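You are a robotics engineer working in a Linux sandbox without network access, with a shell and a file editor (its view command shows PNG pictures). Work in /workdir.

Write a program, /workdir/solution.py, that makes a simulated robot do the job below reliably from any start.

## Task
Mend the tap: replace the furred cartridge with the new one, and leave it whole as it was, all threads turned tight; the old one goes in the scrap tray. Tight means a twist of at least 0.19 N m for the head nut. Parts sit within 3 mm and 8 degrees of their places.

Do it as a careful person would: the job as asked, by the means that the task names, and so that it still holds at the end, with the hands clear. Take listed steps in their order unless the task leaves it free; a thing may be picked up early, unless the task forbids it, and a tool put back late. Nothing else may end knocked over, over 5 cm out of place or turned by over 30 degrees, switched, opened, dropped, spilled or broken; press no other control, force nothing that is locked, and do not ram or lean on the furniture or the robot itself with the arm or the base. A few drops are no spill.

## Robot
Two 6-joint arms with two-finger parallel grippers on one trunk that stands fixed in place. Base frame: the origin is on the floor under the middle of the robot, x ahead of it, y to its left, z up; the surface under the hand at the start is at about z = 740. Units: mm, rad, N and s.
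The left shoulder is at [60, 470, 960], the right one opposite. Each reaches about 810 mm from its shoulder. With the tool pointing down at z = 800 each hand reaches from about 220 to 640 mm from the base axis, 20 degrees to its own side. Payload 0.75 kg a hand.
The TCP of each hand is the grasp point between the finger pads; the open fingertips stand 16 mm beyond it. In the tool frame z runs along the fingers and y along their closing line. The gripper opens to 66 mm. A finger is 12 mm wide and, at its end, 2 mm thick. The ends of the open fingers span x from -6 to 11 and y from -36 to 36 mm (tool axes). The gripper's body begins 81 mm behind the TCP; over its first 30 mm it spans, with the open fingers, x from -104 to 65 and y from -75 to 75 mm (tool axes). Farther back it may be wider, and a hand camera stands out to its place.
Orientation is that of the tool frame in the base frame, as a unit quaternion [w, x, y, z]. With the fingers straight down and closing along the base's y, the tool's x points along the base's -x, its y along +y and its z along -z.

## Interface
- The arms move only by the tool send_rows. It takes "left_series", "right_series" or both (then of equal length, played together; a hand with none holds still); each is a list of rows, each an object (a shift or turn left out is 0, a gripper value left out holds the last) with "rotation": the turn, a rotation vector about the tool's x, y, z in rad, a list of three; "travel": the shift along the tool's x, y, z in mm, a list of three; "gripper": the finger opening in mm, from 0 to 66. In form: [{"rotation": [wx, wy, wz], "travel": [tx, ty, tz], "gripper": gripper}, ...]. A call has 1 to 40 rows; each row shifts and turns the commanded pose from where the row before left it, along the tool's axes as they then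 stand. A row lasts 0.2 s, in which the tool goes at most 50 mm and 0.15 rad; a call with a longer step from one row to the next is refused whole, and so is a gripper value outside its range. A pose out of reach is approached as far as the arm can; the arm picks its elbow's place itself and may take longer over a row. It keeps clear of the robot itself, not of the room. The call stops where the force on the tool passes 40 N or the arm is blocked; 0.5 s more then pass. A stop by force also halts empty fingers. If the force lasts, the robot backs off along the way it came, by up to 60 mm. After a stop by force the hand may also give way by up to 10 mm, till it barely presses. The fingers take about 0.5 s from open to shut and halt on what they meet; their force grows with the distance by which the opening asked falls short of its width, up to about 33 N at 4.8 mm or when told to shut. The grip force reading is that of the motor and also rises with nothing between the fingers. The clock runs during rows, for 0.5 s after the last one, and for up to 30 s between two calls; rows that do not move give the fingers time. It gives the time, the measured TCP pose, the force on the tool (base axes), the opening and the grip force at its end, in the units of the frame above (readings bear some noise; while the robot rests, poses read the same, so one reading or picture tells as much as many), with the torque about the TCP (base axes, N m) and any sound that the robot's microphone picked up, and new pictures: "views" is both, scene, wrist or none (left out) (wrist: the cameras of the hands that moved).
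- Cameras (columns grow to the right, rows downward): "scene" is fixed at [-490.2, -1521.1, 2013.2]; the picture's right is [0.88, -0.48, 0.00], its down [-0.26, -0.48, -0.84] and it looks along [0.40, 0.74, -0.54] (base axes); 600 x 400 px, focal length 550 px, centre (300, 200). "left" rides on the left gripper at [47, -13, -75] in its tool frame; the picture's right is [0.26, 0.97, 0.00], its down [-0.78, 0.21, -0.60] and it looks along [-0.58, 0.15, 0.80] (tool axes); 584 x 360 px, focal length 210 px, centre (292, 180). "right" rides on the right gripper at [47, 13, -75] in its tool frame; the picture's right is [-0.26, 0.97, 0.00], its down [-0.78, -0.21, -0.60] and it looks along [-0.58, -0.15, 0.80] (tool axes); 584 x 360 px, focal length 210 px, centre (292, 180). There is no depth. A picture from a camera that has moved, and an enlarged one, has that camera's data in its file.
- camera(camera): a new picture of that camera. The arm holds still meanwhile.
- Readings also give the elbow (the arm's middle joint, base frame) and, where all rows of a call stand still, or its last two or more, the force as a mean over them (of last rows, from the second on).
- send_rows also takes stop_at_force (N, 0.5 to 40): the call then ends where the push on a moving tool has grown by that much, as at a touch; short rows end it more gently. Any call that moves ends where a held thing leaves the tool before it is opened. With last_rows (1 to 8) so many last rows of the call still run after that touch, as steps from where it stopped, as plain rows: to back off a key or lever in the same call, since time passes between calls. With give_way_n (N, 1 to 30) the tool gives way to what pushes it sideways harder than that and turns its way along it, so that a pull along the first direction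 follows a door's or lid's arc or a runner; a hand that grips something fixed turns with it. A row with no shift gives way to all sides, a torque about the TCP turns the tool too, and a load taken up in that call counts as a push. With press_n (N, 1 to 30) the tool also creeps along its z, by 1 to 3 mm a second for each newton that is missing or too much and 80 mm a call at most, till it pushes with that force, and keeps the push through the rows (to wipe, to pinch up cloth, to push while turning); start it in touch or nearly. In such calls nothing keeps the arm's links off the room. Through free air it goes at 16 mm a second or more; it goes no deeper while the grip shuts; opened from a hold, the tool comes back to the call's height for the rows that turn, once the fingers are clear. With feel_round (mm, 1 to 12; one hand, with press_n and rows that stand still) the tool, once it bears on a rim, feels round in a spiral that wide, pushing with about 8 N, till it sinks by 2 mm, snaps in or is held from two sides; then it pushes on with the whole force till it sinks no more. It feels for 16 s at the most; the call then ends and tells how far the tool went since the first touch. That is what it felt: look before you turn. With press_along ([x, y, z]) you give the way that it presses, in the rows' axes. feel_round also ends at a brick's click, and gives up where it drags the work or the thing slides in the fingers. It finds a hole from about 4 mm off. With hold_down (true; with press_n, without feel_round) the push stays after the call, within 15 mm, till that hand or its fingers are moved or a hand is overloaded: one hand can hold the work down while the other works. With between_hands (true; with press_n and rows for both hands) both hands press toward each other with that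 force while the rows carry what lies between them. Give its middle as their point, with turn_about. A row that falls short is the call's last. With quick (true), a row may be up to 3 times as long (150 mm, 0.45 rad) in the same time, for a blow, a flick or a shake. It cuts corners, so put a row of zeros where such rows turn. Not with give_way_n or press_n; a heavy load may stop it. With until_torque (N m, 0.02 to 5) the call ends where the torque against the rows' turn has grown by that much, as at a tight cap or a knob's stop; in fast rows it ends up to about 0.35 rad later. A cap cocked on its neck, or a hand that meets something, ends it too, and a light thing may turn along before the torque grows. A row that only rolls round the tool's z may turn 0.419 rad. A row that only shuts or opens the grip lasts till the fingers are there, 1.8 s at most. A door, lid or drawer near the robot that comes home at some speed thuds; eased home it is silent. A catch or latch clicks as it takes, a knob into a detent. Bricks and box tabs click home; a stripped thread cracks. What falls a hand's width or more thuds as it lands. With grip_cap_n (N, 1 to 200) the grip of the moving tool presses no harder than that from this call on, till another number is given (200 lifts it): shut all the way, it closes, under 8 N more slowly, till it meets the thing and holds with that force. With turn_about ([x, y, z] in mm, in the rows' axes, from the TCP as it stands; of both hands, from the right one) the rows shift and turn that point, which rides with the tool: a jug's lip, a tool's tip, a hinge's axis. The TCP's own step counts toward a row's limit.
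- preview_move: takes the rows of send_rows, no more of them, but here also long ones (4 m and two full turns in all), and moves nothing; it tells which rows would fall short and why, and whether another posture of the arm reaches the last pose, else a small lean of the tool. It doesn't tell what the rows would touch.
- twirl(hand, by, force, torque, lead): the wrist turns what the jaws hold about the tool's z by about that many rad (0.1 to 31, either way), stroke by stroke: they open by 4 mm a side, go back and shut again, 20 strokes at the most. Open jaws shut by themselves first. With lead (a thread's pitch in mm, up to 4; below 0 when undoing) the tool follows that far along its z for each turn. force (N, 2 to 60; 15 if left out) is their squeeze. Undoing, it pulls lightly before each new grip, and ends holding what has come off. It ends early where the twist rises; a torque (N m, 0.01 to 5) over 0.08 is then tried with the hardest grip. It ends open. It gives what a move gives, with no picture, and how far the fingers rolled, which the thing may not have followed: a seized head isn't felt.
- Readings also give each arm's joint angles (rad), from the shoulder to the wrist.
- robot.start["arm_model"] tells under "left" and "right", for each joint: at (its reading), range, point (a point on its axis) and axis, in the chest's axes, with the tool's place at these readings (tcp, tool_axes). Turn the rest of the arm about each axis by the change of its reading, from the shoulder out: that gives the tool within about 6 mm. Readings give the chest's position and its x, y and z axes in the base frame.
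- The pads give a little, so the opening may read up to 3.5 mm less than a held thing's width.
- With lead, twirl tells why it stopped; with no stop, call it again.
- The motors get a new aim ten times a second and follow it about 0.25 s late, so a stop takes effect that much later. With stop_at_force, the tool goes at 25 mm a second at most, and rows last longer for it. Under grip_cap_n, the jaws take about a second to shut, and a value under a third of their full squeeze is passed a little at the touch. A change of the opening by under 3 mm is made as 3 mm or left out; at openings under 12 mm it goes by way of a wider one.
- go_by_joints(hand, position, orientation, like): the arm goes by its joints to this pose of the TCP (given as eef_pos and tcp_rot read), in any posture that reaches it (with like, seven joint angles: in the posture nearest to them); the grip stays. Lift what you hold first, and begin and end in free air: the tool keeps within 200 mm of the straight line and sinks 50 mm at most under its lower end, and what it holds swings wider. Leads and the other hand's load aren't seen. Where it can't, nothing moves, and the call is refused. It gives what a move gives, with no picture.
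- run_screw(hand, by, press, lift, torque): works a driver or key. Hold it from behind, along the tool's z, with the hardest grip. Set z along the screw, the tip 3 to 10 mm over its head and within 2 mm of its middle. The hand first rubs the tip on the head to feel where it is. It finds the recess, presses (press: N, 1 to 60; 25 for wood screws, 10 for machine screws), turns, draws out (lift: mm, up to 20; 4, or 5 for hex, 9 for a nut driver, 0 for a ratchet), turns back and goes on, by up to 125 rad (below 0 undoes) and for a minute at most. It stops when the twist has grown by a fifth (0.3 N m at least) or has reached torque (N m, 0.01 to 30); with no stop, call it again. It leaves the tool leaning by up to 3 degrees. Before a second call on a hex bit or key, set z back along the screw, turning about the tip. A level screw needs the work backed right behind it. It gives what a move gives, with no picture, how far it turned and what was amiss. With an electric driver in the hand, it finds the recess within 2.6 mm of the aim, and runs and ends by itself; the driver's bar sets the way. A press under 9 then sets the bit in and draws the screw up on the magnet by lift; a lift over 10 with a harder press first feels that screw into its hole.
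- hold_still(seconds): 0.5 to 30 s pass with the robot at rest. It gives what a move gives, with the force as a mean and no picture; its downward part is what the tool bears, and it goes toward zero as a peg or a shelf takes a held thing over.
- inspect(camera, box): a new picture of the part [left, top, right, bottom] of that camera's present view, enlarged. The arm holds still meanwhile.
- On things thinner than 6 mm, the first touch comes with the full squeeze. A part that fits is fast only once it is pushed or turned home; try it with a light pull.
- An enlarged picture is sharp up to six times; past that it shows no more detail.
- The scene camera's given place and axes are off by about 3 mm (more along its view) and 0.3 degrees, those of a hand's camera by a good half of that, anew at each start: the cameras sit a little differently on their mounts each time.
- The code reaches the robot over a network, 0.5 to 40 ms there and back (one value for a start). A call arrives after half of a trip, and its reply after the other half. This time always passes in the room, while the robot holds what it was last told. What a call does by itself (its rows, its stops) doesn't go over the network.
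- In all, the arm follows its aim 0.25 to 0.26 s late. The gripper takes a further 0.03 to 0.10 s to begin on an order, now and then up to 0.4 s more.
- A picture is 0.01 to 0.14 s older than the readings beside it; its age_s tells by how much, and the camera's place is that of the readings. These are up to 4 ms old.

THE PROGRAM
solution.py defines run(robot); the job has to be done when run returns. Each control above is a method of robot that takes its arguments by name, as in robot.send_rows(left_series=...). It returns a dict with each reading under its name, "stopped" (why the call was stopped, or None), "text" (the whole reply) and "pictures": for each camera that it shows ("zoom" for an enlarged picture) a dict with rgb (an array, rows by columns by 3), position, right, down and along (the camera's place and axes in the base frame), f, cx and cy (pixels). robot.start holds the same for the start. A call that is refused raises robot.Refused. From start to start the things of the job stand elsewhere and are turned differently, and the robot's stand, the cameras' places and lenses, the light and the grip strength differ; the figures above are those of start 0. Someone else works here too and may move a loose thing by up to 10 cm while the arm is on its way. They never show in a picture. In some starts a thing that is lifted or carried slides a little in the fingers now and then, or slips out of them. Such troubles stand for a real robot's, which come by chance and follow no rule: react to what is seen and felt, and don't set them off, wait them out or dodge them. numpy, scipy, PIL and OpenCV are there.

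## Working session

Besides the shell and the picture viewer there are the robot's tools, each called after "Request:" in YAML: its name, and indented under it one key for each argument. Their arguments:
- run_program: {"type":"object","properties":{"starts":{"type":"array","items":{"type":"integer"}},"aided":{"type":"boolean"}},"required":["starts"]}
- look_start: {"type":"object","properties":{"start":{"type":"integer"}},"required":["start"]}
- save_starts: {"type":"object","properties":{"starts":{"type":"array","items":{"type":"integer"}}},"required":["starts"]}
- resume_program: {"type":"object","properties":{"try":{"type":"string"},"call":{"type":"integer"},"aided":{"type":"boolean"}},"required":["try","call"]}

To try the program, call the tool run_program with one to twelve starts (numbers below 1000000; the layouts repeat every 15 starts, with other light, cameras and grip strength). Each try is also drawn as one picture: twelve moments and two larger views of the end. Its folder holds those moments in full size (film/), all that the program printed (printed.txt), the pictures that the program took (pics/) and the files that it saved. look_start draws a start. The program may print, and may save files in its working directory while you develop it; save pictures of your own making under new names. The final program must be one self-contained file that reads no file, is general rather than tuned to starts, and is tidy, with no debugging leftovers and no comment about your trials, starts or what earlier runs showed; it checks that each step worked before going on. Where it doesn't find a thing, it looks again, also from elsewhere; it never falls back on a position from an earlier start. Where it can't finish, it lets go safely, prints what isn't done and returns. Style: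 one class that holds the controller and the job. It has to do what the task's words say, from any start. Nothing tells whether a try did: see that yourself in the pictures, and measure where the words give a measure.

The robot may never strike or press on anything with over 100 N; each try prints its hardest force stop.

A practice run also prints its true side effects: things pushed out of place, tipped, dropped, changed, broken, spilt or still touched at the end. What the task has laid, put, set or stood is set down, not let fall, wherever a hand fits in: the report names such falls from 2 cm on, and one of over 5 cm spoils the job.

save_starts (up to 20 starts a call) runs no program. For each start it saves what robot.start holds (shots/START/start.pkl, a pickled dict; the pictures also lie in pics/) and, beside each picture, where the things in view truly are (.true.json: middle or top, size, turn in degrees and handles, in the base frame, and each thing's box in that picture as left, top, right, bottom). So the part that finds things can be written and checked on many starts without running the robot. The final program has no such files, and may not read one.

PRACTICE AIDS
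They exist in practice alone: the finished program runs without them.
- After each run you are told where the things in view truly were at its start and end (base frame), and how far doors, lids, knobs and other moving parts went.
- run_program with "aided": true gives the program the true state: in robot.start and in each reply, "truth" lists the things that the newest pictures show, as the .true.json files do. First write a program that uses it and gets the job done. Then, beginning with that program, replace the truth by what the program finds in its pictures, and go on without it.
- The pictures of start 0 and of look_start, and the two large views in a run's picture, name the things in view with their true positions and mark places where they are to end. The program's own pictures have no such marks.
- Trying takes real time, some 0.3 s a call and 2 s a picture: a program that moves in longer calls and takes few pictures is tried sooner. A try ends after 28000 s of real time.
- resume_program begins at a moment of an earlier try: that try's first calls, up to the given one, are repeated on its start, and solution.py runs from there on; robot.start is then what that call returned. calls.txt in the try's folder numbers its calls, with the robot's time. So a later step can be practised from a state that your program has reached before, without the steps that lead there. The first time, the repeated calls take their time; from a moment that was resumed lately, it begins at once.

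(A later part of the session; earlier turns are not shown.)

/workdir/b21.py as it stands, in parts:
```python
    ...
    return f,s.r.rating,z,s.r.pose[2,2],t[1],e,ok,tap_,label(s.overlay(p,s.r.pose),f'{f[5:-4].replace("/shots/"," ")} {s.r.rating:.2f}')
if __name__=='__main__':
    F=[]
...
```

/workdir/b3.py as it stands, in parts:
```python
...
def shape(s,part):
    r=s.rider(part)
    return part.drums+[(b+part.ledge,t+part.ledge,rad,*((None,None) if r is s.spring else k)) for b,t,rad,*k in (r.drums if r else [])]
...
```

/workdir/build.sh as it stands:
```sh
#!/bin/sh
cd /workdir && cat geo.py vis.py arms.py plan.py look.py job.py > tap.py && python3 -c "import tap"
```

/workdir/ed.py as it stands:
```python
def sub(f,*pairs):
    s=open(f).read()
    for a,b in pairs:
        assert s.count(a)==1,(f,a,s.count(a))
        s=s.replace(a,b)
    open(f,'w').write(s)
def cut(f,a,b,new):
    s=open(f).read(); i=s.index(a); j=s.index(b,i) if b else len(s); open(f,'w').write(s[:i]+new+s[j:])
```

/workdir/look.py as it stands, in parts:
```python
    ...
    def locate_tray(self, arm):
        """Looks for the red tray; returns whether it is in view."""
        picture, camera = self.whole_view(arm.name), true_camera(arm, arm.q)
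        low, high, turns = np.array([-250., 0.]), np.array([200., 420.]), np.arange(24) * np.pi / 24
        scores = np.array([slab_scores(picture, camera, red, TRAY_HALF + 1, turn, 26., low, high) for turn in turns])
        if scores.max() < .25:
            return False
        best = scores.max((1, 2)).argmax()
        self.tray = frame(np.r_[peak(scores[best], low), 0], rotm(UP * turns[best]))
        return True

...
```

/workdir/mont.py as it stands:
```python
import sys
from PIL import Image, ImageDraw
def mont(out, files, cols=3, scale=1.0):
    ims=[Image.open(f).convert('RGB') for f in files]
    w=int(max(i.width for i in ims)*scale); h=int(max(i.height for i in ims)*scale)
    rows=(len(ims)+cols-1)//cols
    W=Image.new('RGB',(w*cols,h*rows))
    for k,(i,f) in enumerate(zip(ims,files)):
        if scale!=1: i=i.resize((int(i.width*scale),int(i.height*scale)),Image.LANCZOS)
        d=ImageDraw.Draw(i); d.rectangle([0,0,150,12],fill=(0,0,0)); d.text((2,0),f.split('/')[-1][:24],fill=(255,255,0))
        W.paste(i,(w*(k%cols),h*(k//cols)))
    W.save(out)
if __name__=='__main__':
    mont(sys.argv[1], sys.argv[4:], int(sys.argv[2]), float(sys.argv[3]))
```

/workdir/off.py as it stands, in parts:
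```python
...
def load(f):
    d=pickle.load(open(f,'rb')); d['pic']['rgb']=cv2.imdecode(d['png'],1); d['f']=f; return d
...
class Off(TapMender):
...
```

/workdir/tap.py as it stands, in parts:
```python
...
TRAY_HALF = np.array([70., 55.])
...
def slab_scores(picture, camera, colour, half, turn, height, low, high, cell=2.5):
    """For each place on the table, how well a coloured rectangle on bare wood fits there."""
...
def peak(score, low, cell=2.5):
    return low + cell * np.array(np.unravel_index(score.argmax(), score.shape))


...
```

Request:
run_program:
  starts: [216,217,218,219,220,221,222,223,224,225,226,227]
  aided: true

```text
start 216: the program ran to its end; ended at 732 s after 566 calls; force stops 0; side effects: none; picture: runs/056_start216/film.png
truly, at the start (base frame, mm): new cartridge middle [496.0, -175.0, 789.0], turned -90.0 degrees; head nut middle [446.0, -40.0, 871.0], turned -90.0 degrees; push cap middle [446.0, -40.0, 904.0], turned -90.0 degrees; scrap top [481.0, 167.0, 744.0], turned -98.0 degrees; scrap tray middle [481.0, 167.0, 755.0], turned -98.0 degrees
truly, at the end (base frame, mm): return spring middle [447.0, -41.0, 896.0], turned -60.0 degrees; head nut middle [446.0, -40.0, 871.0], turned -60.0 degrees; push cap middle [446.0, -40.0, 904.0], turned -94.0 degrees; furred cartridge middle [480.0, 167.0, 789.0], turned -102.0 degrees; scrap top [482.0, 166.0, 744.0], turned -98.0 degrees; blue tube middle [320.0, -460.0, 743.0]; blue connector middle [448.0, -424.0, 748.0], turned -90.0 degrees; blue connector middle [448.0, -496.0, 748.0], turned -90.0 degrees; scrap tray middle [482.0, 166.0, 755.0], turned -98.0 degrees; pink connector middle [448.0, -554.0, 748.0], turned -90.0 degrees
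#206 STAGED drop rin from [ 32. -89. 205.]
#208 staged | take_off>seat>bring>travel>move
#222 FOUND rin [ 32. -88.   4.] [-0. -0. 10.] (array([ 32., -88.,   5.]), 0)
The tap is mended.
calls 566

start 217: the program ran to its end; ended at 1069 s after 742 calls; force stops 0; side effects: none; picture: runs/056_start217/film.png
truly, at the start (base frame, mm): new cartridge middle [496.0, -225.0, 789.0], turned -90.0 degrees; head nut middle [446.0, -90.0, 871.0], turned -90.0 degrees; push cap middle [446.0, -90.0, 904.0], turned -90.0 degrees; scrap top [445.0, 129.0, 744.0], turned -94.0 degrees; scrap tray middle [445.0, 129.0, 755.0], turned -94.0 degrees
truly, at the end (base frame, mm): return spring middle [447.0, -89.0, 896.0], turned 128.0 degrees; head nut middle [446.0, -90.0, 872.0], turned -84.0 degrees; push cap middle [446.0, -90.0, 904.0], turned -99.0 degrees; furred cartridge middle [444.0, 127.0, 789.0], turned -120.0 degrees; scrap top [445.0, 129.0, 744.0], turned -94.0 degrees; blue tube middle [320.0, -510.0, 743.0]; blue connector middle [448.0, -474.0, 748.0], turned -90.0 degrees; scrap tray middle [445.0, 129.0, 755.0], turned -94.0 degrees; blue connector middle [448.0, -546.0, 748.0], turned -90.0 degrees; pink connector middle [448.0, -604.0, 748.0], turned -90.0 degrees
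#148 nut slipped out of the fingers | take_off>fetch>take>rise>move
#171 FOUND nut [ -1.  -2. 142.] [ 0. -0. 10.] (array([  0.,   0., 139.]), 0)
#190 STAGED drop nut from [-131. -136.  127.]
#192 staged | take_off>set_aside>set_down>bring>travel
#205 FOUND nut [-137. -140.   24.] [ 0.  0. 10.] (array([-136., -139.,   21.]), 0)
#337 slide new 19
#337 new cartridge has slid in the fingers | put_on
#514 spring is not on the stem | feel_spring
#544 FOUND spr [-181. -101.    8.] [-2. 10.  0.] (array([-180., -101.,    9.]), 90)
#569 slide spr -5
#615 held_spr r=0.64 step=[-3.2  2.3 -0.4] [-0.  2.  0.] at [-147. -164.   33.] ax [ 1. 10.  0.]
The tap is mended.
calls 742

start 218: the program ran to its end; ended at 781 s after 525 calls; force stops 0; side effects: none; picture: runs/056_start218/film.png
truly, at the start (base frame, mm): new cartridge middle [446.0, -225.0, 789.0], turned -90.0 degrees; head nut middle [396.0, -90.0, 871.0], turned -90.0 degrees; push cap middle [396.0, -90.0, 904.0], turned -90.0 degrees; scrap top [399.0, 80.0, 744.0], turned -96.0 degrees; leaflet middle [600.0, -177.0, 873.0], turned -88.0 degrees; scrap tray middle [399.0, 80.0, 755.0], turned -96.0 degrees; blue connector middle [398.0, -474.0, 748.0], turned -90.0 degrees; blue tube middle [270.0, -510.0, 743.0]; blue connector middle [398.0, -546.0, 748.0], turned -90.0 degrees
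truly, at the end (base frame, mm): head nut middle [396.0, -90.0, 871.0], turned -91.0 degrees; push cap middle [396.0, -90.0, 904.0], turned -93.0 degrees; furred cartridge middle [399.0, 77.0, 789.0], turned -108.0 degrees; scrap top [400.0, 80.0, 744.0], turned -96.0 degrees; blue tube middle [270.0, -510.0, 743.0]; blue connector middle [398.0, -474.0, 748.0], turned -90.0 degrees; blue connector middle [398.0, -546.0, 748.0], turned -90.0 degrees; scrap tray middle [400.0, 80.0, 755.0], turned -96.0 degrees; leaflet middle [600.0, -177.0, 873.0], turned -88.0 degrees; pink connector middle [398.0, -604.0, 748.0], turned -90.0 degrees
#321 STAGED drop nut from [-74. -90. 200.]
#323 staged | put_on>seat>bring>travel>move
#342 FOUND nut [-73. -90.  24.] [ 0.  0. 10.] (array([-73., -89.,  21.]), 0)
The tap is mended.
calls 525

start 219: the program ran to its end; ended at 843 s after 576 calls; force stops 0; side effects: none; picture: runs/056_start219/film.png
truly, at the start (base frame, mm): new cartridge middle [446.0, -75.0, 789.0], turned -90.0 degrees; head nut middle [396.0, 60.0, 871.0], turned -90.0 degrees; push cap middle [396.0, 60.0, 904.0], turned -90.0 degrees; scrap tray middle [312.0, 262.0, 755.0], turned -90.0 degrees; leaflet middle [617.0, 57.0, 873.0], turned -90.0 degrees; blue connector middle [398.0, -324.0, 748.0], turned -90.0 degrees; blue tube middle [270.0, -360.0, 743.0]; blue connector middle [398.0, -396.0, 748.0], turned -90.0 degrees
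truly, at the end (base frame, mm): head nut middle [396.0, 60.0, 871.0], turned -85.0 degrees; push cap middle [396.0, 60.0, 904.0], turned -89.0 degrees; furred cartridge middle [317.0, 279.0, 760.0], turned -116.0 degrees; scrap top [312.0, 269.0, 744.0], turned -92.0 degrees; scrap tray middle [312.0, 269.0, 755.0], turned -92.0 degrees; blue tube middle [270.0, -360.0, 743.0]; blue connector middle [398.0, -324.0, 748.0], turned -90.0 degrees; blue connector middle [398.0, -396.0, 748.0], turned -90.0 degrees; pink connector middle [398.0, -454.0, 748.0], turned -90.0 degrees
#169 sight r at [  1.  -0. 170.] ok=False good=27 whole=0.36 shift=[ 0. -0.  0.] rot=[ 0.  0. -0.]
#198 held_rin r=0.68 step=[-1.6 -0.4  2. ] [-0.  0.  0.] at [  2.  -0. 211.] ax [ 0.  0. 10.]
#248 STAGED drop old from [-49. 119. 151.]
#250 staged | scrap>bring>travel>move
#270 FOUND old [-165.  104.   16.] [-9. -5.  1.] (array([-166.,  104.,   17.]), 84)
#315 at_old r=1.11 step=[ 8.3  4.5 -0.2] [ 3.  6. -4.] at [-76. 215.  19.] ax [-9.  5.  1.]
#431 sight r at [  0.  -1. 210.] ok=False good=24 whole=0.41 shift=[-0.1  0.1  0.1] rot=[ 0. -0.  0.]
The tap is mended.
calls 576

start 220: the program ran to its end; ended at 2400 s after 1302 calls; force stops 0; side effects: tp spring on the floor; picture: runs/056_start220/film.png
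truly, at the start (base frame, mm): new cartridge middle [496.0, -225.0, 789.0], turned -90.0 degrees; head nut middle [446.0, -90.0, 871.0], turned -90.0 degrees; push cap middle [446.0, -90.0, 904.0], turned -90.0 degrees; scrap top [410.0, 117.0, 744.0], turned -112.0 degrees; scrap tray middle [410.0, 117.0, 755.0], turned -112.0 degrees
truly, at the end (base frame, mm): new cartridge middle [446.0, -90.0, 871.0], turned -46.0 degrees; head nut middle [446.0, -90.0, 871.0], turned -88.0 degrees; push cap middle [356.0, -264.0, 758.0], turned -100.0 degrees; furred cartridge middle [416.0, 116.0, 789.0], turned -123.0 degrees; scrap top [410.0, 117.0, 744.0], turned -112.0 degrees; blue connector middle [448.0, -474.0, 748.0], turned -90.0 degrees; blue tube middle [320.0, -510.0, 743.0]; blue connector middle [448.0, -546.0, 748.0], turned -90.0 degrees; pink connector middle [448.0, -604.0, 748.0], turned -90.0 degrees; scrap tray middle [410.0, 117.0, 755.0], turned -112.0 degrees
#367 STAGED drop nut from [-56. -44. 200.]
#369 staged | put_on>seat>bring>travel>move
#397 FOUND nut [-177.  -20.   21.] [-10.   1.   0.] (array([-169.,  -19.,   21.]), 90)
#576 spring is not to be seen | search
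#604 FOUND nut [-170.  -19.   21.] [10. -1.  0.] (array([-169.,  -19.,   21.]), 90)
#636 nut is not where it was | put_on>fetch>set_aside>set_down>visit
#655 FOUND nut [-129.  -97.   21.] [ 9. -4.  0.] (array([-128.,  -97.,   21.]), 90)
#659 nut is not where it was | put_on>fetch>take>visit>locate
#694 FOUND nut [-130.  -97.   22.] [ 9. -4.  0.] (array([-128.,  -97.,   21.]), 90)
#698 nut is not where it was | put_on>fetch>take>visit>locate
#738 FOUND nut [-129.  -97.   21.] [ 9. -4.  0.] (array([-128.,  -97.,   21.]), 90)
#769 held_nut r=0.67 step=[ 0.6  0.3 -0.4] [-0.  1.  0.] at [ -28. -235.   57.] ax [ 1.  2. 10.]
#1108 spring is not to be seen | search
#1298 spring is not to be seen | search
#1302 RuntimeError: too long in run>attempt>search

start 221: the program ran to its end; ended at 929 s after 661 calls; force stops 0; side effects: ds blue tube a was pushed out of place; picture: runs/056_start221/film.png
truly, at the start (base frame, mm): new cartridge middle [446.0, -175.0, 789.0], turned -90.0 degrees; head nut middle [396.0, -40.0, 871.0], turned -90.0 degrees; push cap middle [396.0, -40.0, 904.0], turned -90.0 degrees; scrap top [350.0, 154.0, 744.0], turned -100.0 degrees; scrap tray middle [350.0, 154.0, 755.0], turned -100.0 degrees; leaflet middle [621.0, -120.0, 873.0], turned -99.0 degrees; blue connector middle [398.0, -424.0, 748.0], turned -90.0 degrees; blue tube middle [270.0, -460.0, 743.0]; blue connector middle [398.0, -496.0, 748.0], turned -90.0 degrees
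truly, at the end (base frame, mm): head nut middle [396.0, -40.0, 871.0], turned -10.0 degrees; push cap middle [396.0, -40.0, 904.0], turned 16.0 degrees; furred cartridge middle [350.0, 151.0, 789.0], turned -80.0 degrees; scrap top [350.0, 154.0, 744.0], turned -100.0 degrees; blue tube middle [270.0, -470.0, 743.0]; scrap tray middle [350.0, 154.0, 755.0], turned -100.0 degrees; blue connector middle [391.0, -482.0, 748.0], turned -111.0 degrees; blue connector middle [398.0, -503.0, 748.0], turned -93.0 degrees; pink connector middle [398.0, -554.0, 748.0], turned -90.0 degrees
#48 STAGED drop cap from [-32. -68. 207.]
#50 staged | take_off>set_aside>set_down>bring>travel
#102 FOUND cap [  35. -367.   19.] [ -2. -10.   0.] (array([  34., -367.,   19.]), 89)
#506 slide cap 11
#509 cap slipped out of the fingers | put_on>fetch>set_aside>set_down>bring
#522 FOUND cap [ 58. -83.  18.] [ -2. -10.   0.] (array([ 58., -83.,  19.]), 88)
The tap is mended.
calls 661

start 222: the program ran to its end; ended at 897 s after 649 calls; force stops 0; side effects: none; picture: runs/056_start222/film.png
truly, at the start (base frame, mm): new cartridge middle [496.0, -225.0, 789.0], turned -90.0 degrees; head nut middle [446.0, -90.0, 871.0], turned -90.0 degrees; push cap middle [446.0, -90.0, 904.0], turned -90.0 degrees; scrap top [498.0, 114.0, 744.0], turned -70.0 degrees; scrap tray middle [498.0, 114.0, 755.0], turned -70.0 degrees; blue connector middle [448.0, -474.0, 748.0], turned -90.0 degrees; leaflet middle [702.0, -87.0, 873.0], turned -88.0 degrees; blue tube middle [320.0, -510.0, 743.0]; blue connector middle [448.0, -546.0, 748.0], turned -90.0 degrees
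truly, at the end (base frame, mm): head nut middle [446.0, -90.0, 871.0], turned 23.0 degrees; push cap middle [446.0, -90.0, 904.0], turned -92.0 degrees; furred cartridge middle [502.0, 116.0, 789.0], turned -117.0 degrees; scrap top [498.0, 114.0, 744.0], turned -70.0 degrees; blue tube middle [320.0, -510.0, 743.0]; blue connector middle [448.0, -474.0, 748.0], turned -90.0 degrees; blue connector middle [448.0, -546.0, 748.0], turned -90.0 degrees; scrap tray middle [498.0, 114.0, 755.0], turned -70.0 degrees; pink connector middle [448.0, -604.0, 748.0], turned -90.0 degrees
#146 held_nut r=0.98 step=[ -1.1  -0.6 -11.2] [-0.  3. -0.] at [-151. -137.   53.] ax [ 0.  0. 10.]
#256 tray True [ 27.5 225. ] err [-24.5  21. ] 77.5
#266 tray True [ 27.5 225. ] err [-24.5  21. ] 77.5
#266 tray is not where it was | scrap
#316 tray True [ 27.5 222.5] err [-24.5  18.5] 77.5
#319 tray is not where it was | scrap
#453 STAGED drop nut from [-109.  -99.  203.]
#455 staged | put_on>seat>bring>travel>move
#466 FOUND nut [-109.  -98.   23.] [ 0.  0. 10.] (array([-108.,  -98.,   21.]), 0)
The tap is mended.
calls 649

start 223: the program ran to its end; ended at 1291 s after 893 calls; force stops 0; side effects: none; picture: runs/056_start223/film.png
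truly, at the start (base frame, mm): new cartridge middle [496.0, -175.0, 789.0], turned -90.0 degrees; head nut middle [446.0, -40.0, 871.0], turned -90.0 degrees; push cap middle [446.0, -40.0, 904.0], turned -90.0 degrees; scrap top [424.0, 118.0, 744.0], turned -88.0 degrees; scrap tray middle [424.0, 118.0, 755.0], turned -88.0 degrees; leaflet middle [668.0, 39.0, 873.0], turned -89.0 degrees
truly, at the end (base frame, mm): return spring middle [447.0, -40.0, 896.0], turned -70.0 degrees; head nut middle [446.0, -40.0, 871.0], turned -106.0 degrees; push cap middle [446.0, -40.0, 904.0], turned -94.0 degrees; furred cartridge middle [424.0, 117.0, 789.0], turned -95.0 degrees; scrap top [424.0, 118.0, 744.0], turned -88.0 degrees; blue tube middle [320.0, -460.0, 743.0]; blue connector middle [448.0, -424.0, 748.0], turned -90.0 degrees; blue connector middle [448.0, -496.0, 748.0], turned -90.0 degrees; scrap tray middle [424.0, 118.0, 755.0], turned -88.0 degrees; pink connector middle [448.0, -554.0, 748.0], turned -90.0 degrees
#155 STAGED drop nut from [-11. -53. 200.]
#157 staged | take_off>set_aside>set_down>bring>travel
#167 FOUND nut [  -2. -110.   24.] [-3. -7. -6.] (array([  -2., -110.,   25.]), 128)
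#206 FOUND spr [ -22. -285.    8.] [7. 7. 0.] (array([ -24., -288.,    9.]), 90)
#397 nut had to be moved into the open | put_on>fetch>take>drag_clear>push
#446 FOUND nut [-13. -87.  20.] [-7. -7.  0.] (array([-16., -87.,  21.]), 90)
#475 slide nut 5
#545 slide nut 5
#748 held_spr r=1.03 step=[ 6.1 -0.6 -7.5] [ 0. -6.  0.] at [ -67. -220.   56.] ax [-0.  1. 10.]
The tap is mended.
calls 893

start 224: the program ran to its end; ended at 769 s after 573 calls; force stops 0; side effects: none; picture: runs/056_start224/film.png
truly, at the start (base frame, mm): new cartridge middle [496.0, -225.0, 789.0], turned -90.0 degrees; head nut middle [446.0, -90.0, 871.0], turned -90.0 degrees; push cap middle [446.0, -90.0, 904.0], turned -90.0 degrees; scrap top [388.0, 96.0, 744.0], turned -60.0 degrees; scrap tray middle [388.0, 96.0, 755.0], turned -60.0 degrees; leaflet middle [674.0, -120.0, 873.0], turned -91.0 degrees
truly, at the end (base frame, mm): head nut middle [446.0, -90.0, 871.0], turned -42.0 degrees; push cap middle [446.0, -90.0, 904.0], turned -90.0 degrees; furred cartridge middle [391.0, 93.0, 789.0], turned -126.0 degrees; scrap top [389.0, 95.0, 744.0], turned -60.0 degrees; blue tube middle [320.0, -510.0, 743.0]; blue connector middle [448.0, -474.0, 748.0], turned -90.0 degrees; scrap tray middle [389.0, 95.0, 755.0], turned -60.0 degrees; blue connector middle [448.0, -546.0, 748.0], turned -90.0 degrees; pink connector middle [448.0, -604.0, 748.0], turned -90.0 degrees
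#220 STAGED drop rin from [ 25. -78. 208.]
#222 staged | take_off>seat>bring>travel>move
#237 FOUND rin [ 24. -78.   6.] [-0. -0. 10.] (array([ 24., -78.,   5.]), 0)
The tap is mended.
calls 573

start 225: the program ran to its end; ended at 1190 s after 616 calls; force stops 0; side effects: tp nut is still touched; picture: runs/056_start225/film.png
truly, at the start (base frame, mm): new cartridge middle [446.0, -225.0, 789.0], turned -90.0 degrees; head nut middle [396.0, -90.0, 871.0], turned -90.0 degrees; push cap middle [396.0, -90.0, 904.0], turned -90.0 degrees; scrap top [393.0, 121.0, 744.0], turned -94.0 degrees; scrap tray middle [393.0, 121.0, 755.0], turned -94.0 degrees; blue connector middle [398.0, -474.0, 748.0], turned -90.0 degrees; blue tube middle [270.0, -510.0, 743.0]; blue connector middle [398.0, -546.0, 748.0], turned -90.0 degrees; leaflet middle [591.0, -19.0, 873.0], turned -88.0 degrees; pink connector middle [398.0, -604.0, 748.0], turned -90.0 degrees
truly, at the end (base frame, mm): new cartridge middle [397.0, -90.0, 871.0], turned -102.0 degrees; thrust ring middle [397.0, -90.0, 877.0], turned -148.0 degrees; return spring middle [242.0, -111.0, 749.0], turned 81.0 degrees; head nut middle [201.0, -454.0, 762.0], turned 141.0 degrees; push cap middle [331.0, -252.0, 758.0], turned -102.0 degrees; furred cartridge middle [395.0, 118.0, 789.0], turned -121.0 degrees; scrap top [393.0, 120.0, 744.0], turned -94.0 degrees; blue tube middle [270.0, -511.0, 743.0]; blue connector middle [398.0, -474.0, 748.0], turned -90.0 degrees; scrap tray middle [393.0, 120.0, 755.0], turned -94.0 degrees; blue connector middle [398.0, -546.0, 748.0], turned -90.0 degrees; pink connector middle [398.0, -604.0, 748.0], turned -90.0 degrees
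#43 slide cap 15
#151 STAGED drop nut from [-33. -83. 202.]
#153 staged | take_off>set_aside>set_down>bring>travel
#166 FOUND nut [-95. -54.  20.] [ 1. 10.  0.] (array([-95., -55.,  21.]), 90)
#174 FOUND spr [-155.  -19.    8.] [-10.   2.   0.] (array([-154.,  -21.,    9.]), 90)
#409 nut slipped out of the fingers | put_on>fetch>set_aside>set_down>bring
#547 FOUND nut [-199. -366.   26.] [-5. -7. -6.] (array([-195., -364.,   22.]), 90)
#550 right arm was stopped (out of reach) | put_on>fetch>take>visit>travel
#564 right arm was stopped (out of reach) | put_on>fetch>take>drag_clear>push
#573 right arm was stopped (out of reach) | put_on>fetch>take>visit>travel
#581 right arm was stopped (out of reach) | put_on>fetch>rake>travel>move
#591 right arm was stopped (out of reach) | put_on>fetch>take>visit>travel
#601 right arm was stopped (out of reach) | put_on>fetch>take>visit>travel
#610 right arm was stopped (out of reach) | put_on>fetch>take>visit>travel
Not done: fit the nut; tighten the nut; fit the spring; feel the spring; fit the cap.
calls 616

start 226: the program ran to its end; ended at 839 s after 659 calls; force stops 0; side effects: none; picture: runs/056_start226/film.png
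truly, at the start (base frame, mm): new cartridge middle [496.0, -175.0, 789.0], turned -90.0 degrees; head nut middle [446.0, -40.0, 871.0], turned -90.0 degrees; push cap middle [446.0, -40.0, 904.0], turned -90.0 degrees; scrap top [401.0, 134.0, 744.0], turned -57.0 degrees; scrap tray middle [401.0, 134.0, 755.0], turned -57.0 degrees; leaflet middle [690.0, -10.0, 873.0], turned -84.0 degrees; blue connector middle [448.0, -424.0, 748.0], turned -90.0 degrees; blue tube middle [320.0, -460.0, 743.0]
truly, at the end (base frame, mm): head nut middle [446.0, -40.0, 871.0], turned -76.0 degrees; push cap middle [446.0, -40.0, 904.0], turned -91.0 degrees; furred cartridge middle [404.0, 131.0, 789.0], turned -106.0 degrees; scrap top [401.0, 134.0, 744.0], turned -57.0 degrees; blue tube middle [320.0, -460.0, 743.0]; blue connector middle [448.0, -424.0, 748.0], turned -90.0 degrees; scrap tray middle [401.0, 134.0, 755.0], turned -57.0 degrees; blue connector middle [448.0, -496.0, 748.0], turned -90.0 degrees; pink connector middle [448.0, -554.0, 748.0], turned -90.0 degrees
#214 STAGED drop rin from [ 30. -79. 209.]
#216 staged | take_off>seat>bring>travel>move
#230 FOUND rin [ 30. -79.   5.] [-0. -0. 10.] (array([ 30., -79.,   5.]), 0)
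#363 held_rin r=0.50 step=[-6.8 -0.1 -9.3] [ 0. -0. -0.] at [ -0.  -2. 190.] ax [ 0.  0. 10.]
#363 ring is not seen in the fingers | put_on>seat
The tap is mended.
calls 659

start 227: the program ran to its end; ended at 789 s after 564 calls; force stops 0; side effects: none; picture: runs/056_start227/film.png
truly, at the start (base frame, mm): new cartridge middle [446.0, -125.0, 789.0], turned -90.0 degrees; head nut middle [396.0, 10.0, 871.0], turned -90.0 degrees; push cap middle [396.0, 10.0, 904.0], turned -90.0 degrees; scrap top [358.0, 209.0, 744.0], turned -87.0 degrees; scrap tray middle [358.0, 209.0, 755.0], turned -87.0 degrees; leaflet middle [624.0, 89.0, 873.0], turned -86.0 degrees; blue connector middle [398.0, -374.0, 748.0], turned -90.0 degrees; blue tube middle [270.0, -410.0, 743.0]
truly, at the end (base frame, mm): head nut middle [396.0, 10.0, 871.0], turned -66.0 degrees; push cap middle [396.0, 10.0, 904.0], turned -90.0 degrees; furred cartridge middle [354.0, 220.0, 760.0], turned -79.0 degrees; scrap top [358.0, 213.0, 744.0], turned -86.0 degrees; blue tube middle [270.0, -410.0, 743.0]; scrap tray middle [358.0, 213.0, 755.0], turned -86.0 degrees; blue connector middle [398.0, -374.0, 748.0], turned -90.0 degrees; blue connector middle [398.0, -446.0, 748.0], turned -90.0 degrees; pink connector middle [398.0, -504.0, 748.0], turned -90.0 degrees
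#236 STAGED drop old from [-27. 128. 155.]
#238 staged | scrap>bring>travel>move
#257 FOUND old [-21.  86.  17.] [  1. -10.   1.] (array([-22.,  85.,  17.]), 84)
The tap is mended.
calls 564
```

```bash
cd /workdir; rm -rf runs/*/pics; grep -n "tray\|Trouble\|====" runs/056_start222/log.txt | sed -n '1,40p' | cut -c1-170; grep -n "cap" runs/056_start221/log.txt | sed -n '/#10[0-9]/,$p' | grep -v find_ | cut -c1-170 | head -30; cd runs/056_start222/dbg; ls *tray*; python3 ../../../mont.py /tmp/m.png 3 0.75 *tray*.jpg ../../056_start221/dbg/010[0-2]_find_cap.jpg ../../056_start221/dbg/04*at_cap.jpg ../../056_start221/dbg/05*held_cap.jpg
```

```text
1:#0 ==== calibrate left t=0
9:#15 ==== find_tray  t=32
10:#18 tray True [ 50. 205.] err [-2.  1.] 2.5
11:#18 ==== calibrate right t=37
19:#33 ==== take_off cap t=69
33:#64 ==== unscrew  t=106
43:#128 ==== take_off nut t=205
56:#157 ==== take_off ring t=242
76:#234 ==== scrap  t=316
83:#253 tray False [ 50. 205.] err [0. 0.] False
84:#256 !! tray True [ 27.5 225. ] err [-24.5  21. ] 77.5
85:#259 tray True [ 52.5 205. ] err [0.5 1. ] -5.0
86:#263 tray False [ 52.5 205. ] err [0. 0.] False
87:#266 !! tray True [ 27.5 225. ] err [-24.5  21. ] 77.5
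88:#266 Trouble: the tray is not where it was in scrap
89:#266 ==== recover  t=370
94:#292 ==== scrap  t=400
100:#309 tray True [ 52.5 205. ] err [0.5 1. ] -5.0
101:#313 tray False [ 52.5 205. ] err [0. 0.] False
102:#316 !! tray True [ 27.5 222.5] err [-24.5  18.5] 77.5
103:#319 tray True [ 52.5 205. ] err [0.5 1. ] -5.0
104:#319 Trouble: the tray is not where it was in scrap
105:#319 ==== recover  t=436
110:#346 ==== scrap  t=468
116:#364 tray True [ 55. 205.] err [3. 1.] 2.5
123:#386 tray True [ 52.5 207.5] err [0.5 3.5] 2.5
124:#386 ==== put_on new cartridge t=523
139:#438 ==== put_on nut t=581
147:#455 Trouble:     staged in put_on>seat>bring>travel>move
148:#455 ==== recover  t=610
149:#459 ==== search nut t=613
158:#466 ==== put_on nut t=615
172:#514 ==== tighten  t=690
185:#571 ==== feel_spring  t=813
189:#581 ==== put_on cap t=826
205:#647 ==== withdraw left t=891
206:#647 ==== withdraw right t=891
86:#102 !! FOUND cap [  35. -367.   19.] [ -2. -10.   0.] (array([  34., -367.,   19.]), 89)
191:#461 ==== put_on cap t=690
192:#466 at_cap r=1.27 step=[-0.2 -0.4 -0.5] [ 1. -0.  1.] at [  34. -367.   18.] ax [ -2. -10.   0.]
195:#504 t=734 close cap r p=[  40.7 -381.    37. ] Fz=-0.5 Tz=0.18 gap=34.4 q=[-0.2, 0.48, 2.11, 1.05, 0.74, 0.83]
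196:#506 held_cap r=0.89 step=[-0.3  0.3 -1.7] [-0. -2. -0.] at [  47. -404.   41.] ax [-3. -9.  1.]
198:#506 !! slide cap 11
201:#509 Trouble: the cap slipped out of the fingers in put_on>fetch>set_aside>set_down>bring>travel>move>follow>send
203:#514 ==== search cap t=757
213:#522 !! FOUND cap [ 58. -83.  18.] [ -2. -10.   0.] (array([ 58., -83.,  19.]), 88)
214:#522 ==== put_on cap t=760
215:#526 at_cap r=1.20 step=[ 0.   0.1 -0.1] [ 1. -0. -0.] at [ 58. -83.  18.] ax [ -2. -10.   0.]
218:#547 t=804 close cap r p=[ 57.7 -88.5  18.1] Fz=-0.4 Tz=-0.04 gap=36.3 q=[0.53, 0.71, 1.71, 1.07, 0.53, 1.4]
219:#549 held_cap r=1.59 step=[ 0.4  0.3 -1.6] [ 0.  8. -0.] at [  53. -116.   61.] ax [ -1. -10.  -1.]
221:#553 held_cap r=0.76 step=[0.2 0.2 0.2] [-0.  1.  0.] at [ -66. -156.   61.] ax [-0.  2. 10.]
224:#561 t=829 let go cap r p=[ -67.7 -151.3   24.8] Fz=11.4 Tz=-0.01 gap=36.1 q=[0.42, 0.55, 2.31, 1.85, 0.76, -2.81]
225:#569 at_cap r=1.54 step=[ 0.5 -3.4 -0.3] [ 0.  0. -0.] at [ -68. -157.   19.] ax [ 0. -0. 10.]
227:#572 at_cap r=1.60 step=[0.2 0.  0.1] [0. 0. 0.] at [ -67. -157.   19.] ax [ 0. -0. 10.]
230:#597 t=867 close cap r p=[ -63.7 -154.4   21.5] Fz=0.8 Tz=0.03 gap=36.1 q=[0.78, 0.5, 1.96, 0.04, 0.67, -0.03]
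231:#599 held_cap r=1.71 step=[-0.5 -0.  -0.2] [-0. -1. -0.] at [ -65. -157.   99.] ax [-0. -0. 10.]
234:#604 held_cap r=1.56 step=[0.1 0.  0.1] [-0.  0.  0.] at [  0.  -1. 201.] ax [ 0.  0. 10.]
237:#627 held_cap r=1.62 step=[-0. -0. -0.] [ 0. -0. -0.] at [  2.   2. 214.] ax [-0. -0. 10.]
241:#652 t=917 let go cap r p=[  2.6   3.1 166.6] Fz=15.4 Tz=0.07 gap=36.1 q=[0.89, 0.74, 0.94, 0.06, 1.44, -0.03]
243:#659 at_cap r=1.68 step=[-0.1 -0.  -0. ] [ 0. -0. -0.] at [ -0.  -0. 164.] ax [-0. -0. 10.]
0018_tray.jpg
0253_tray.jpg
0256_tray.jpg
0259_tray.jpg
0263_tray.jpg
0266_tray.jpg
0309_tray.jpg
0313_tray.jpg
0316_tray.jpg
0319_tray.jpg
0364_tray.jpg
0386_tray.jpg
```

View /tmp/m.png

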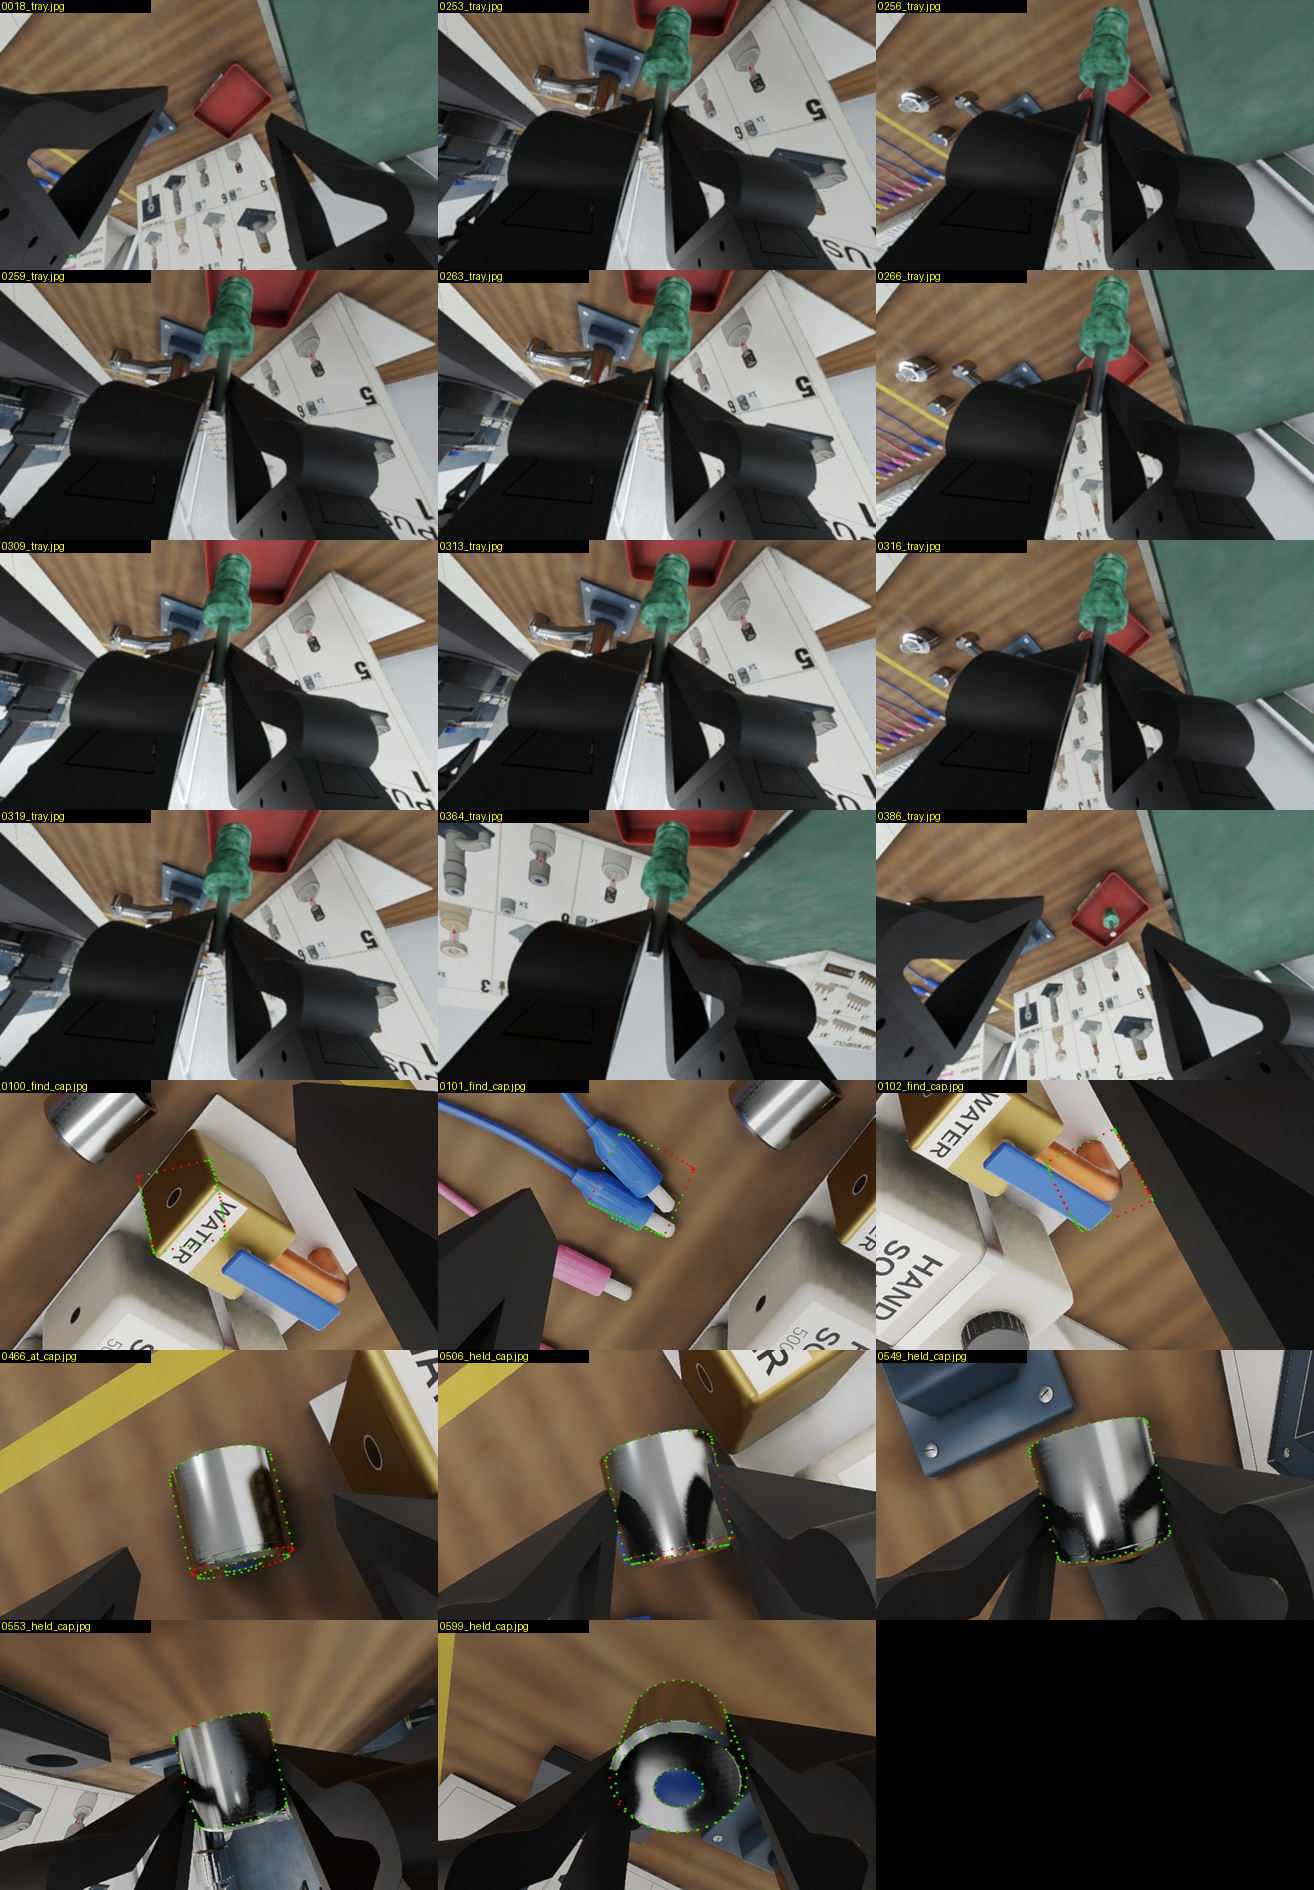

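```bash
cd /workdir; cat > b22.py <<'E'
from off import *
from multiprocessing import Pool
def job(f):
    d=load(f); t=[t for t in d['truth'] or [] if t['name']=='scrap tray']
    if not t or d['origin'] is None or np.ndim(d['tray'])!=2: return None
    c=(np.array(t[0]['centre'])-d['origin'])[:2]; low, high, turns = np.array([-250., 0.]), np.array([200., 420.]), np.arange(24) * np.pi / 24
    S=np.array([slab_scores(d['pic'], d['cam'], red, TRAY_HALF + 1, turn, 26., low, high) for turn in turns])
    k=int(round(np.radians(t[0]['yaw'])/(np.pi/24)))%24; k2=int(round(np.arctan2(d['tray'][1,0],d['tray'][0,0])/(np.pi/24)))%24
    at=lambda p,k: S[k][tuple(np.clip(np.round((p-low)/2.5).astype(int),0,np.array(S.shape[1:])-1))]
    b=S.max((1,2)).argmax(); e=np.linalg.norm(peak(S[b],low)-c)
    wrong=[max(at(c+r*np.r_[np.cos(a),np.sin(a)],k2) for a in np.arange(12)*np.pi/6) for r in(25,40)]
    return f,bool(d['hold']),S.max(),e,at(d['tray'][:2,3],k2),np.linalg.norm(d['tray'][:2,3]-c),*wrong
if __name__=='__main__':
    F=[f for f in sorted(glob.glob('runs/*/shots/*tray.pkl')) if f[5:8]>='041']
    R=[r for r in Pool(2).map(job,F) if r]
    for h in (0,1):
        A=np.array([r[2:] for r in R if r[1]==h]); print(h,len(A)); print((np.percentile(np.c_[A[:,0],A[:,1]/100,A[:,0]-A[:,2],A[:,3]/100,A[:,0]-A[:,4],A[:,0]-A[:,5]],[0,10,50,90,100],axis=0)*100).round())
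    for r in R:
        if r[2]<.36 or r[3]>10: print(r[0][5:-9].replace('/shots/',' '),r[1],'best %.2f e=%.0f known %.2f e=%.0f wrong %.2f %.2f'%r[2:])
E
time python3 b22.py
```

```text
0 61
[[ 34.   0.   0.   0.  14.  20.]
 [ 65.   1.   0.   1.  22.  32.]
 [ 83.   2.   2.   2.  34.  49.]
 [ 98.   3.   6.   5.  43.  61.]
 [103.   4.  11.   7.  47.  69.]]
1 91
[[  5.   0.   0.   0.   1.   2.]
 [ 21.   1.   0.   0.   3.   4.]
 [ 34.   3.   1.   2.   8.  12.]
 [ 65.   6.   3.   2.  20.  30.]
 [ 82. 171.  27.  32.  33.  47.]]
042_start127 0256 True best 0.21 e=2 known 0.21 e=2 wrong 0.18 0.16
042_start127 0259 True best 0.33 e=2 known 0.32 e=2 wrong 0.17 0.10
042_start130 0258 True best 0.22 e=4 known 0.22 e=2 wrong 0.18 0.15
042_start132 0253 True best 0.24 e=4 known 0.22 e=1 wrong 0.17 0.13
042_start132 0256 True best 0.35 e=6 known 0.34 e=1 wrong 0.28 0.24
042_start133 0240 True best 0.34 e=3 known 0.33 e=2 wrong 0.28 0.23
042_start134 0229 True best 0.22 e=1 known 0.21 e=2 wrong 0.18 0.15
042_start136 0238 True best 0.27 e=3 known 0.27 e=1 wrong 0.26 0.25
042_start156 0262 True best 0.23 e=2 known 0.23 e=0 wrong 0.17 0.14
042_start156 0265 True best 0.08 e=3 known 0.07 e=0 wrong 0.03 0.02
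042_start156 0267 True best 0.05 e=171 known -0.01 e=0 wrong 0.02 0.01
042_start156 0269 True best 0.36 e=0 known 0.36 e=0 wrong 0.27 0.18
042_start156 0289 False best 0.34 e=1 known 0.34 e=1 wrong 0.20 0.14
043_start180 0241 True best 0.21 e=2 known 0.19 e=1 wrong 0.18 0.16
043_start180 0244 True best 0.33 e=2 known 0.33 e=1 wrong 0.16 0.13
043_start181 0268 True best 0.35 e=1 known 0.35 e=1 wrong 0.33 0.33
043_start187 0241 True best 0.22 e=2 known 0.20 e=2 wrong 0.19 0.17
043_start188 0241 True best 0.24 e=3 known 0.23 e=0 wrong 0.20 0.20
043_start188 0244 True best 0.34 e=0 known 0.34 e=0 wrong 0.24 0.23
043_start190 0257 True best 0.13 e=2 known 0.13 e=2 wrong 0.09 0.06
047_start192 0255 True best 0.23 e=2 known 0.21 e=2 wrong 0.15 0.10
047_start192 0258 True best 0.28 e=6 known 0.26 e=2 wrong 0.21 0.17
047_start194 0253 True best 0.15 e=1 known 0.13 e=2 wrong 0.11 0.10
047_start195 0269 True best 0.30 e=4 known 0.29 e=2 wrong 0.27 0.26
047_start196 0271 True best 0.28 e=3 known 0.28 e=1 wrong 0.27 0.26
047_start202 0269 True best 0.29 e=4 known 0.24 e=2 wrong 0.26 0.23
047_start203 0237 True best 0.22 e=3 known 0.21 e=0 wrong 0.19 0.19
047_start203 0240 True best 0.25 e=4 known 0.24 e=0 wrong 0.16 0.17
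047_start203 0242 True best 0.30 e=6 known 0.27 e=0 wrong 0.23 0.17
048_start205 0236 True best 0.19 e=23 known 0.19 e=2 wrong 0.14 0.10
048_start207 0273 True best 0.21 e=6 known 0.19 e=2 wrong 0.15 0.09
048_start207 0276 True best 0.23 e=5 known 0.22 e=2 wrong 0.16 0.12
048_start207 0278 True best 0.07 e=16 known 0.06 e=2 wrong 0.06 0.05
048_start208 0266 True best 0.30 e=1 known 0.28 e=2 wrong 0.28 0.26
048_start209 0280 True best 0.20 e=1 known 0.18 e=2 wrong 0.16 0.12
048_start210 0242 True best 0.31 e=5 known 0.30 e=1 wrong 0.27 0.26
056_start217 0307 True best 0.29 e=4 known 0.25 e=2 wrong 0.26 0.24
056_start220 0273 True best 0.18 e=4 known 0.18 e=2 wrong 0.14 0.10
056_start222 0253 True best 0.20 e=4 known 0.18 e=2 wrong 0.14 0.08
056_start222 0256 True best 0.29 e=32 known 0.26 e=2 wrong 0.21 0.18
056_start222 0259 True best 0.30 e=1 known 0.03 e=32 wrong 0.22 0.19
056_start222 0263 True best 0.21 e=4 known 0.20 e=1 wrong 0.14 0.09
056_start222 0266 True best 0.28 e=32 known 0.25 e=1 wrong 0.22 0.16
056_start222 0309 True best 0.32 e=1 known 0.06 e=32 wrong 0.24 0.21
056_start222 0313 True best 0.25 e=4 known 0.23 e=1 wrong 0.18 0.12
056_start222 0316 True best 0.28 e=31 known 0.25 e=1 wrong 0.21 0.16
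056_start222 0319 True best 0.33 e=1 known 0.06 e=31 wrong 0.24 0.22
056_start222 0364 True best 0.29 e=3 known 0.27 e=1 wrong 0.21 0.16
056_start224 0254 True best 0.27 e=5 known 0.25 e=2 wrong 0.24 0.21
056_start225 0262 True best 0.35 e=4 known 0.34 e=1 wrong 0.31 0.29
056_start226 0254 True best 0.25 e=3 known 0.25 e=1 wrong 0.24 0.23
real	0m20.520s
user	0m36.698s
sys	0m1.117s
```

```bash
cd /workdir; python3 - <<'E'
from ed import *
sub('look.py',('''        if scores.max() < .25:
''','''        if self.tray is not None:  # in a poor view, it is likeliest to be where it was
            last = np.r_[np.arctan2(self.tray[1, 0], self.tray[0, 0]) / turns[1], (self.tray[:2, 3] - low) / 2.5]
            scores[tuple(last.round().astype(int))] += .1
        if scores.max() < .25:
'''))
E
./build.sh; cat > b23.py <<'E'
from off import *
from multiprocessing import Pool
def job(f):
    d=load(f); t=[t for t in d['truth'] or [] if t['name']=='scrap tray']
    if not t or d['origin'] is None or np.ndim(d['tray'])!=2: return None
    c=(np.array(t[0]['centre'])-d['origin'])[:2]; s=Off(d); e0=np.linalg.norm(s.tray[:2,3]-c); ok=s.locate_tray(s.arm)
    return f,bool(d['hold']),ok,e0,np.linalg.norm(s.tray[:2,3]-c)
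if __name__=='__main__':
    F=[f for f in sorted(glob.glob('runs/*/shots/*tray.pkl')) if f[5:8]>='041']
    R=[r for r in Pool(2).map(job,F) if r]; print(len(R))
    for r in R:
        if not r[2] or r[4]>6: print(r)
E
python3 b23.py; grep -n "#36[0-9]\|#3[0-5][0-9]" runs/056_start226/log.txt | grep -v "^.*w=" | cut -c1-170 | tail -22
```

```text
152
('runs/042_start156/shots/0265_tray.pkl', True, False, np.float64(0.5), np.float64(0.5))
('runs/042_start156/shots/0267_tray.pkl', True, False, np.float64(0.5), np.float64(0.5))
('runs/043_start190/shots/0257_tray.pkl', True, False, np.float64(1.5811388300841898), np.float64(1.5811388300841898))
('runs/047_start192/shots/0280_tray.pkl', False, True, np.float64(7.106335201775948), np.float64(7.106335201775948))
('runs/047_start194/shots/0253_tray.pkl', True, False, np.float64(1.5811388300841898), np.float64(1.5811388300841898))
('runs/047_start203/shots/0263_tray.pkl', False, True, np.float64(6.576473218982953), np.float64(6.576473218982953))
('runs/048_start207/shots/0278_tray.pkl', True, False, np.float64(2.23606797749979), np.float64(2.23606797749979))
('runs/048_start207/shots/0302_tray.pkl', False, True, np.float64(6.708203932499369), np.float64(6.708203932499369))
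('runs/048_start209/shots/0305_tray.pkl', False, True, np.float64(6.18465843842649), np.float64(6.18465843842649))
('runs/056_start219/shots/0297_tray.pkl', True, True, np.float64(6.576473218982953), np.float64(6.576473218982953))
('runs/056_start227/shots/0299_tray.pkl', False, True, np.float64(7.0178344238090995), np.float64(7.0178344238090995))
110:#310 lower 11(1,0|2) 7(0,0|1) 6(1,0|3) 2(0,0|2) 1(0,0|2) -0(1,0|10) -> -0.3
111:#310 t=422 let go new cartridge r p=[  2.1   2.6 164.8] Fz=9.8 Tz=0.03 gap=7.9 q=[0.83, 0.73, 0.98, 0.0, 1.25, 0.08]
112:#316 sight r at [  2.   1. 214.] ok=True good=100 whole=0.88 shift=[-0.2  0.4  0.4] rot=[ 0.  -0.1 -0. ]
113:#317 at_new r=1.03 step=[-0.  -0.2 -0.4] [-0.  0. -0.] at [ -0.  -0. 127.] ax [ 0.  0. 10.]
115:#317 ==== put_on ring t=428
116:#322 at_rin r=1.26 step=[-0.8  1.  -0.4] [-0.  0.  0.] at [ 29. -78.   5.] ax [-0. -0. 10.]
118:#339 lower 1(-0,-1|3) 1(2,-1|4) -0(2,-1|3) -2(2,-1|3) -4(1,-0|6) -4(1,-0|10) -> -3.6
119:#356 t=466 close ring r p=[ 29.6 -81.   20.3] Fz=0.0 Tz=-0.01 gap=28.4 q=[0.52, 0.77, 1.56, 0.88, 0.64, -1.52]
120:#358 held_rin r=1.25 step=[ 0.3 -0.5  0.6] [-0.  1.  0.] at [ 32. -78.  83.] ax [ 0.  0. 10.]
122:#362 sight r at [ -3.  -3. 207.] ok=True good=27 whole=0.79 shift=[-0.  -0.4 -0.4] rot=[-0.1  0.1 -0. ]
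123:#363 !! held_rin r=0.50 step=[-6.8 -0.1 -9.3] [ 0. -0. -0.] at [ -0.  -2. 190.] ax [ 0.  0. 10.]
125:#363 Trouble: the ring is not seen in the fingers in put_on>seat
126:#363 ==== recover  t=477
```

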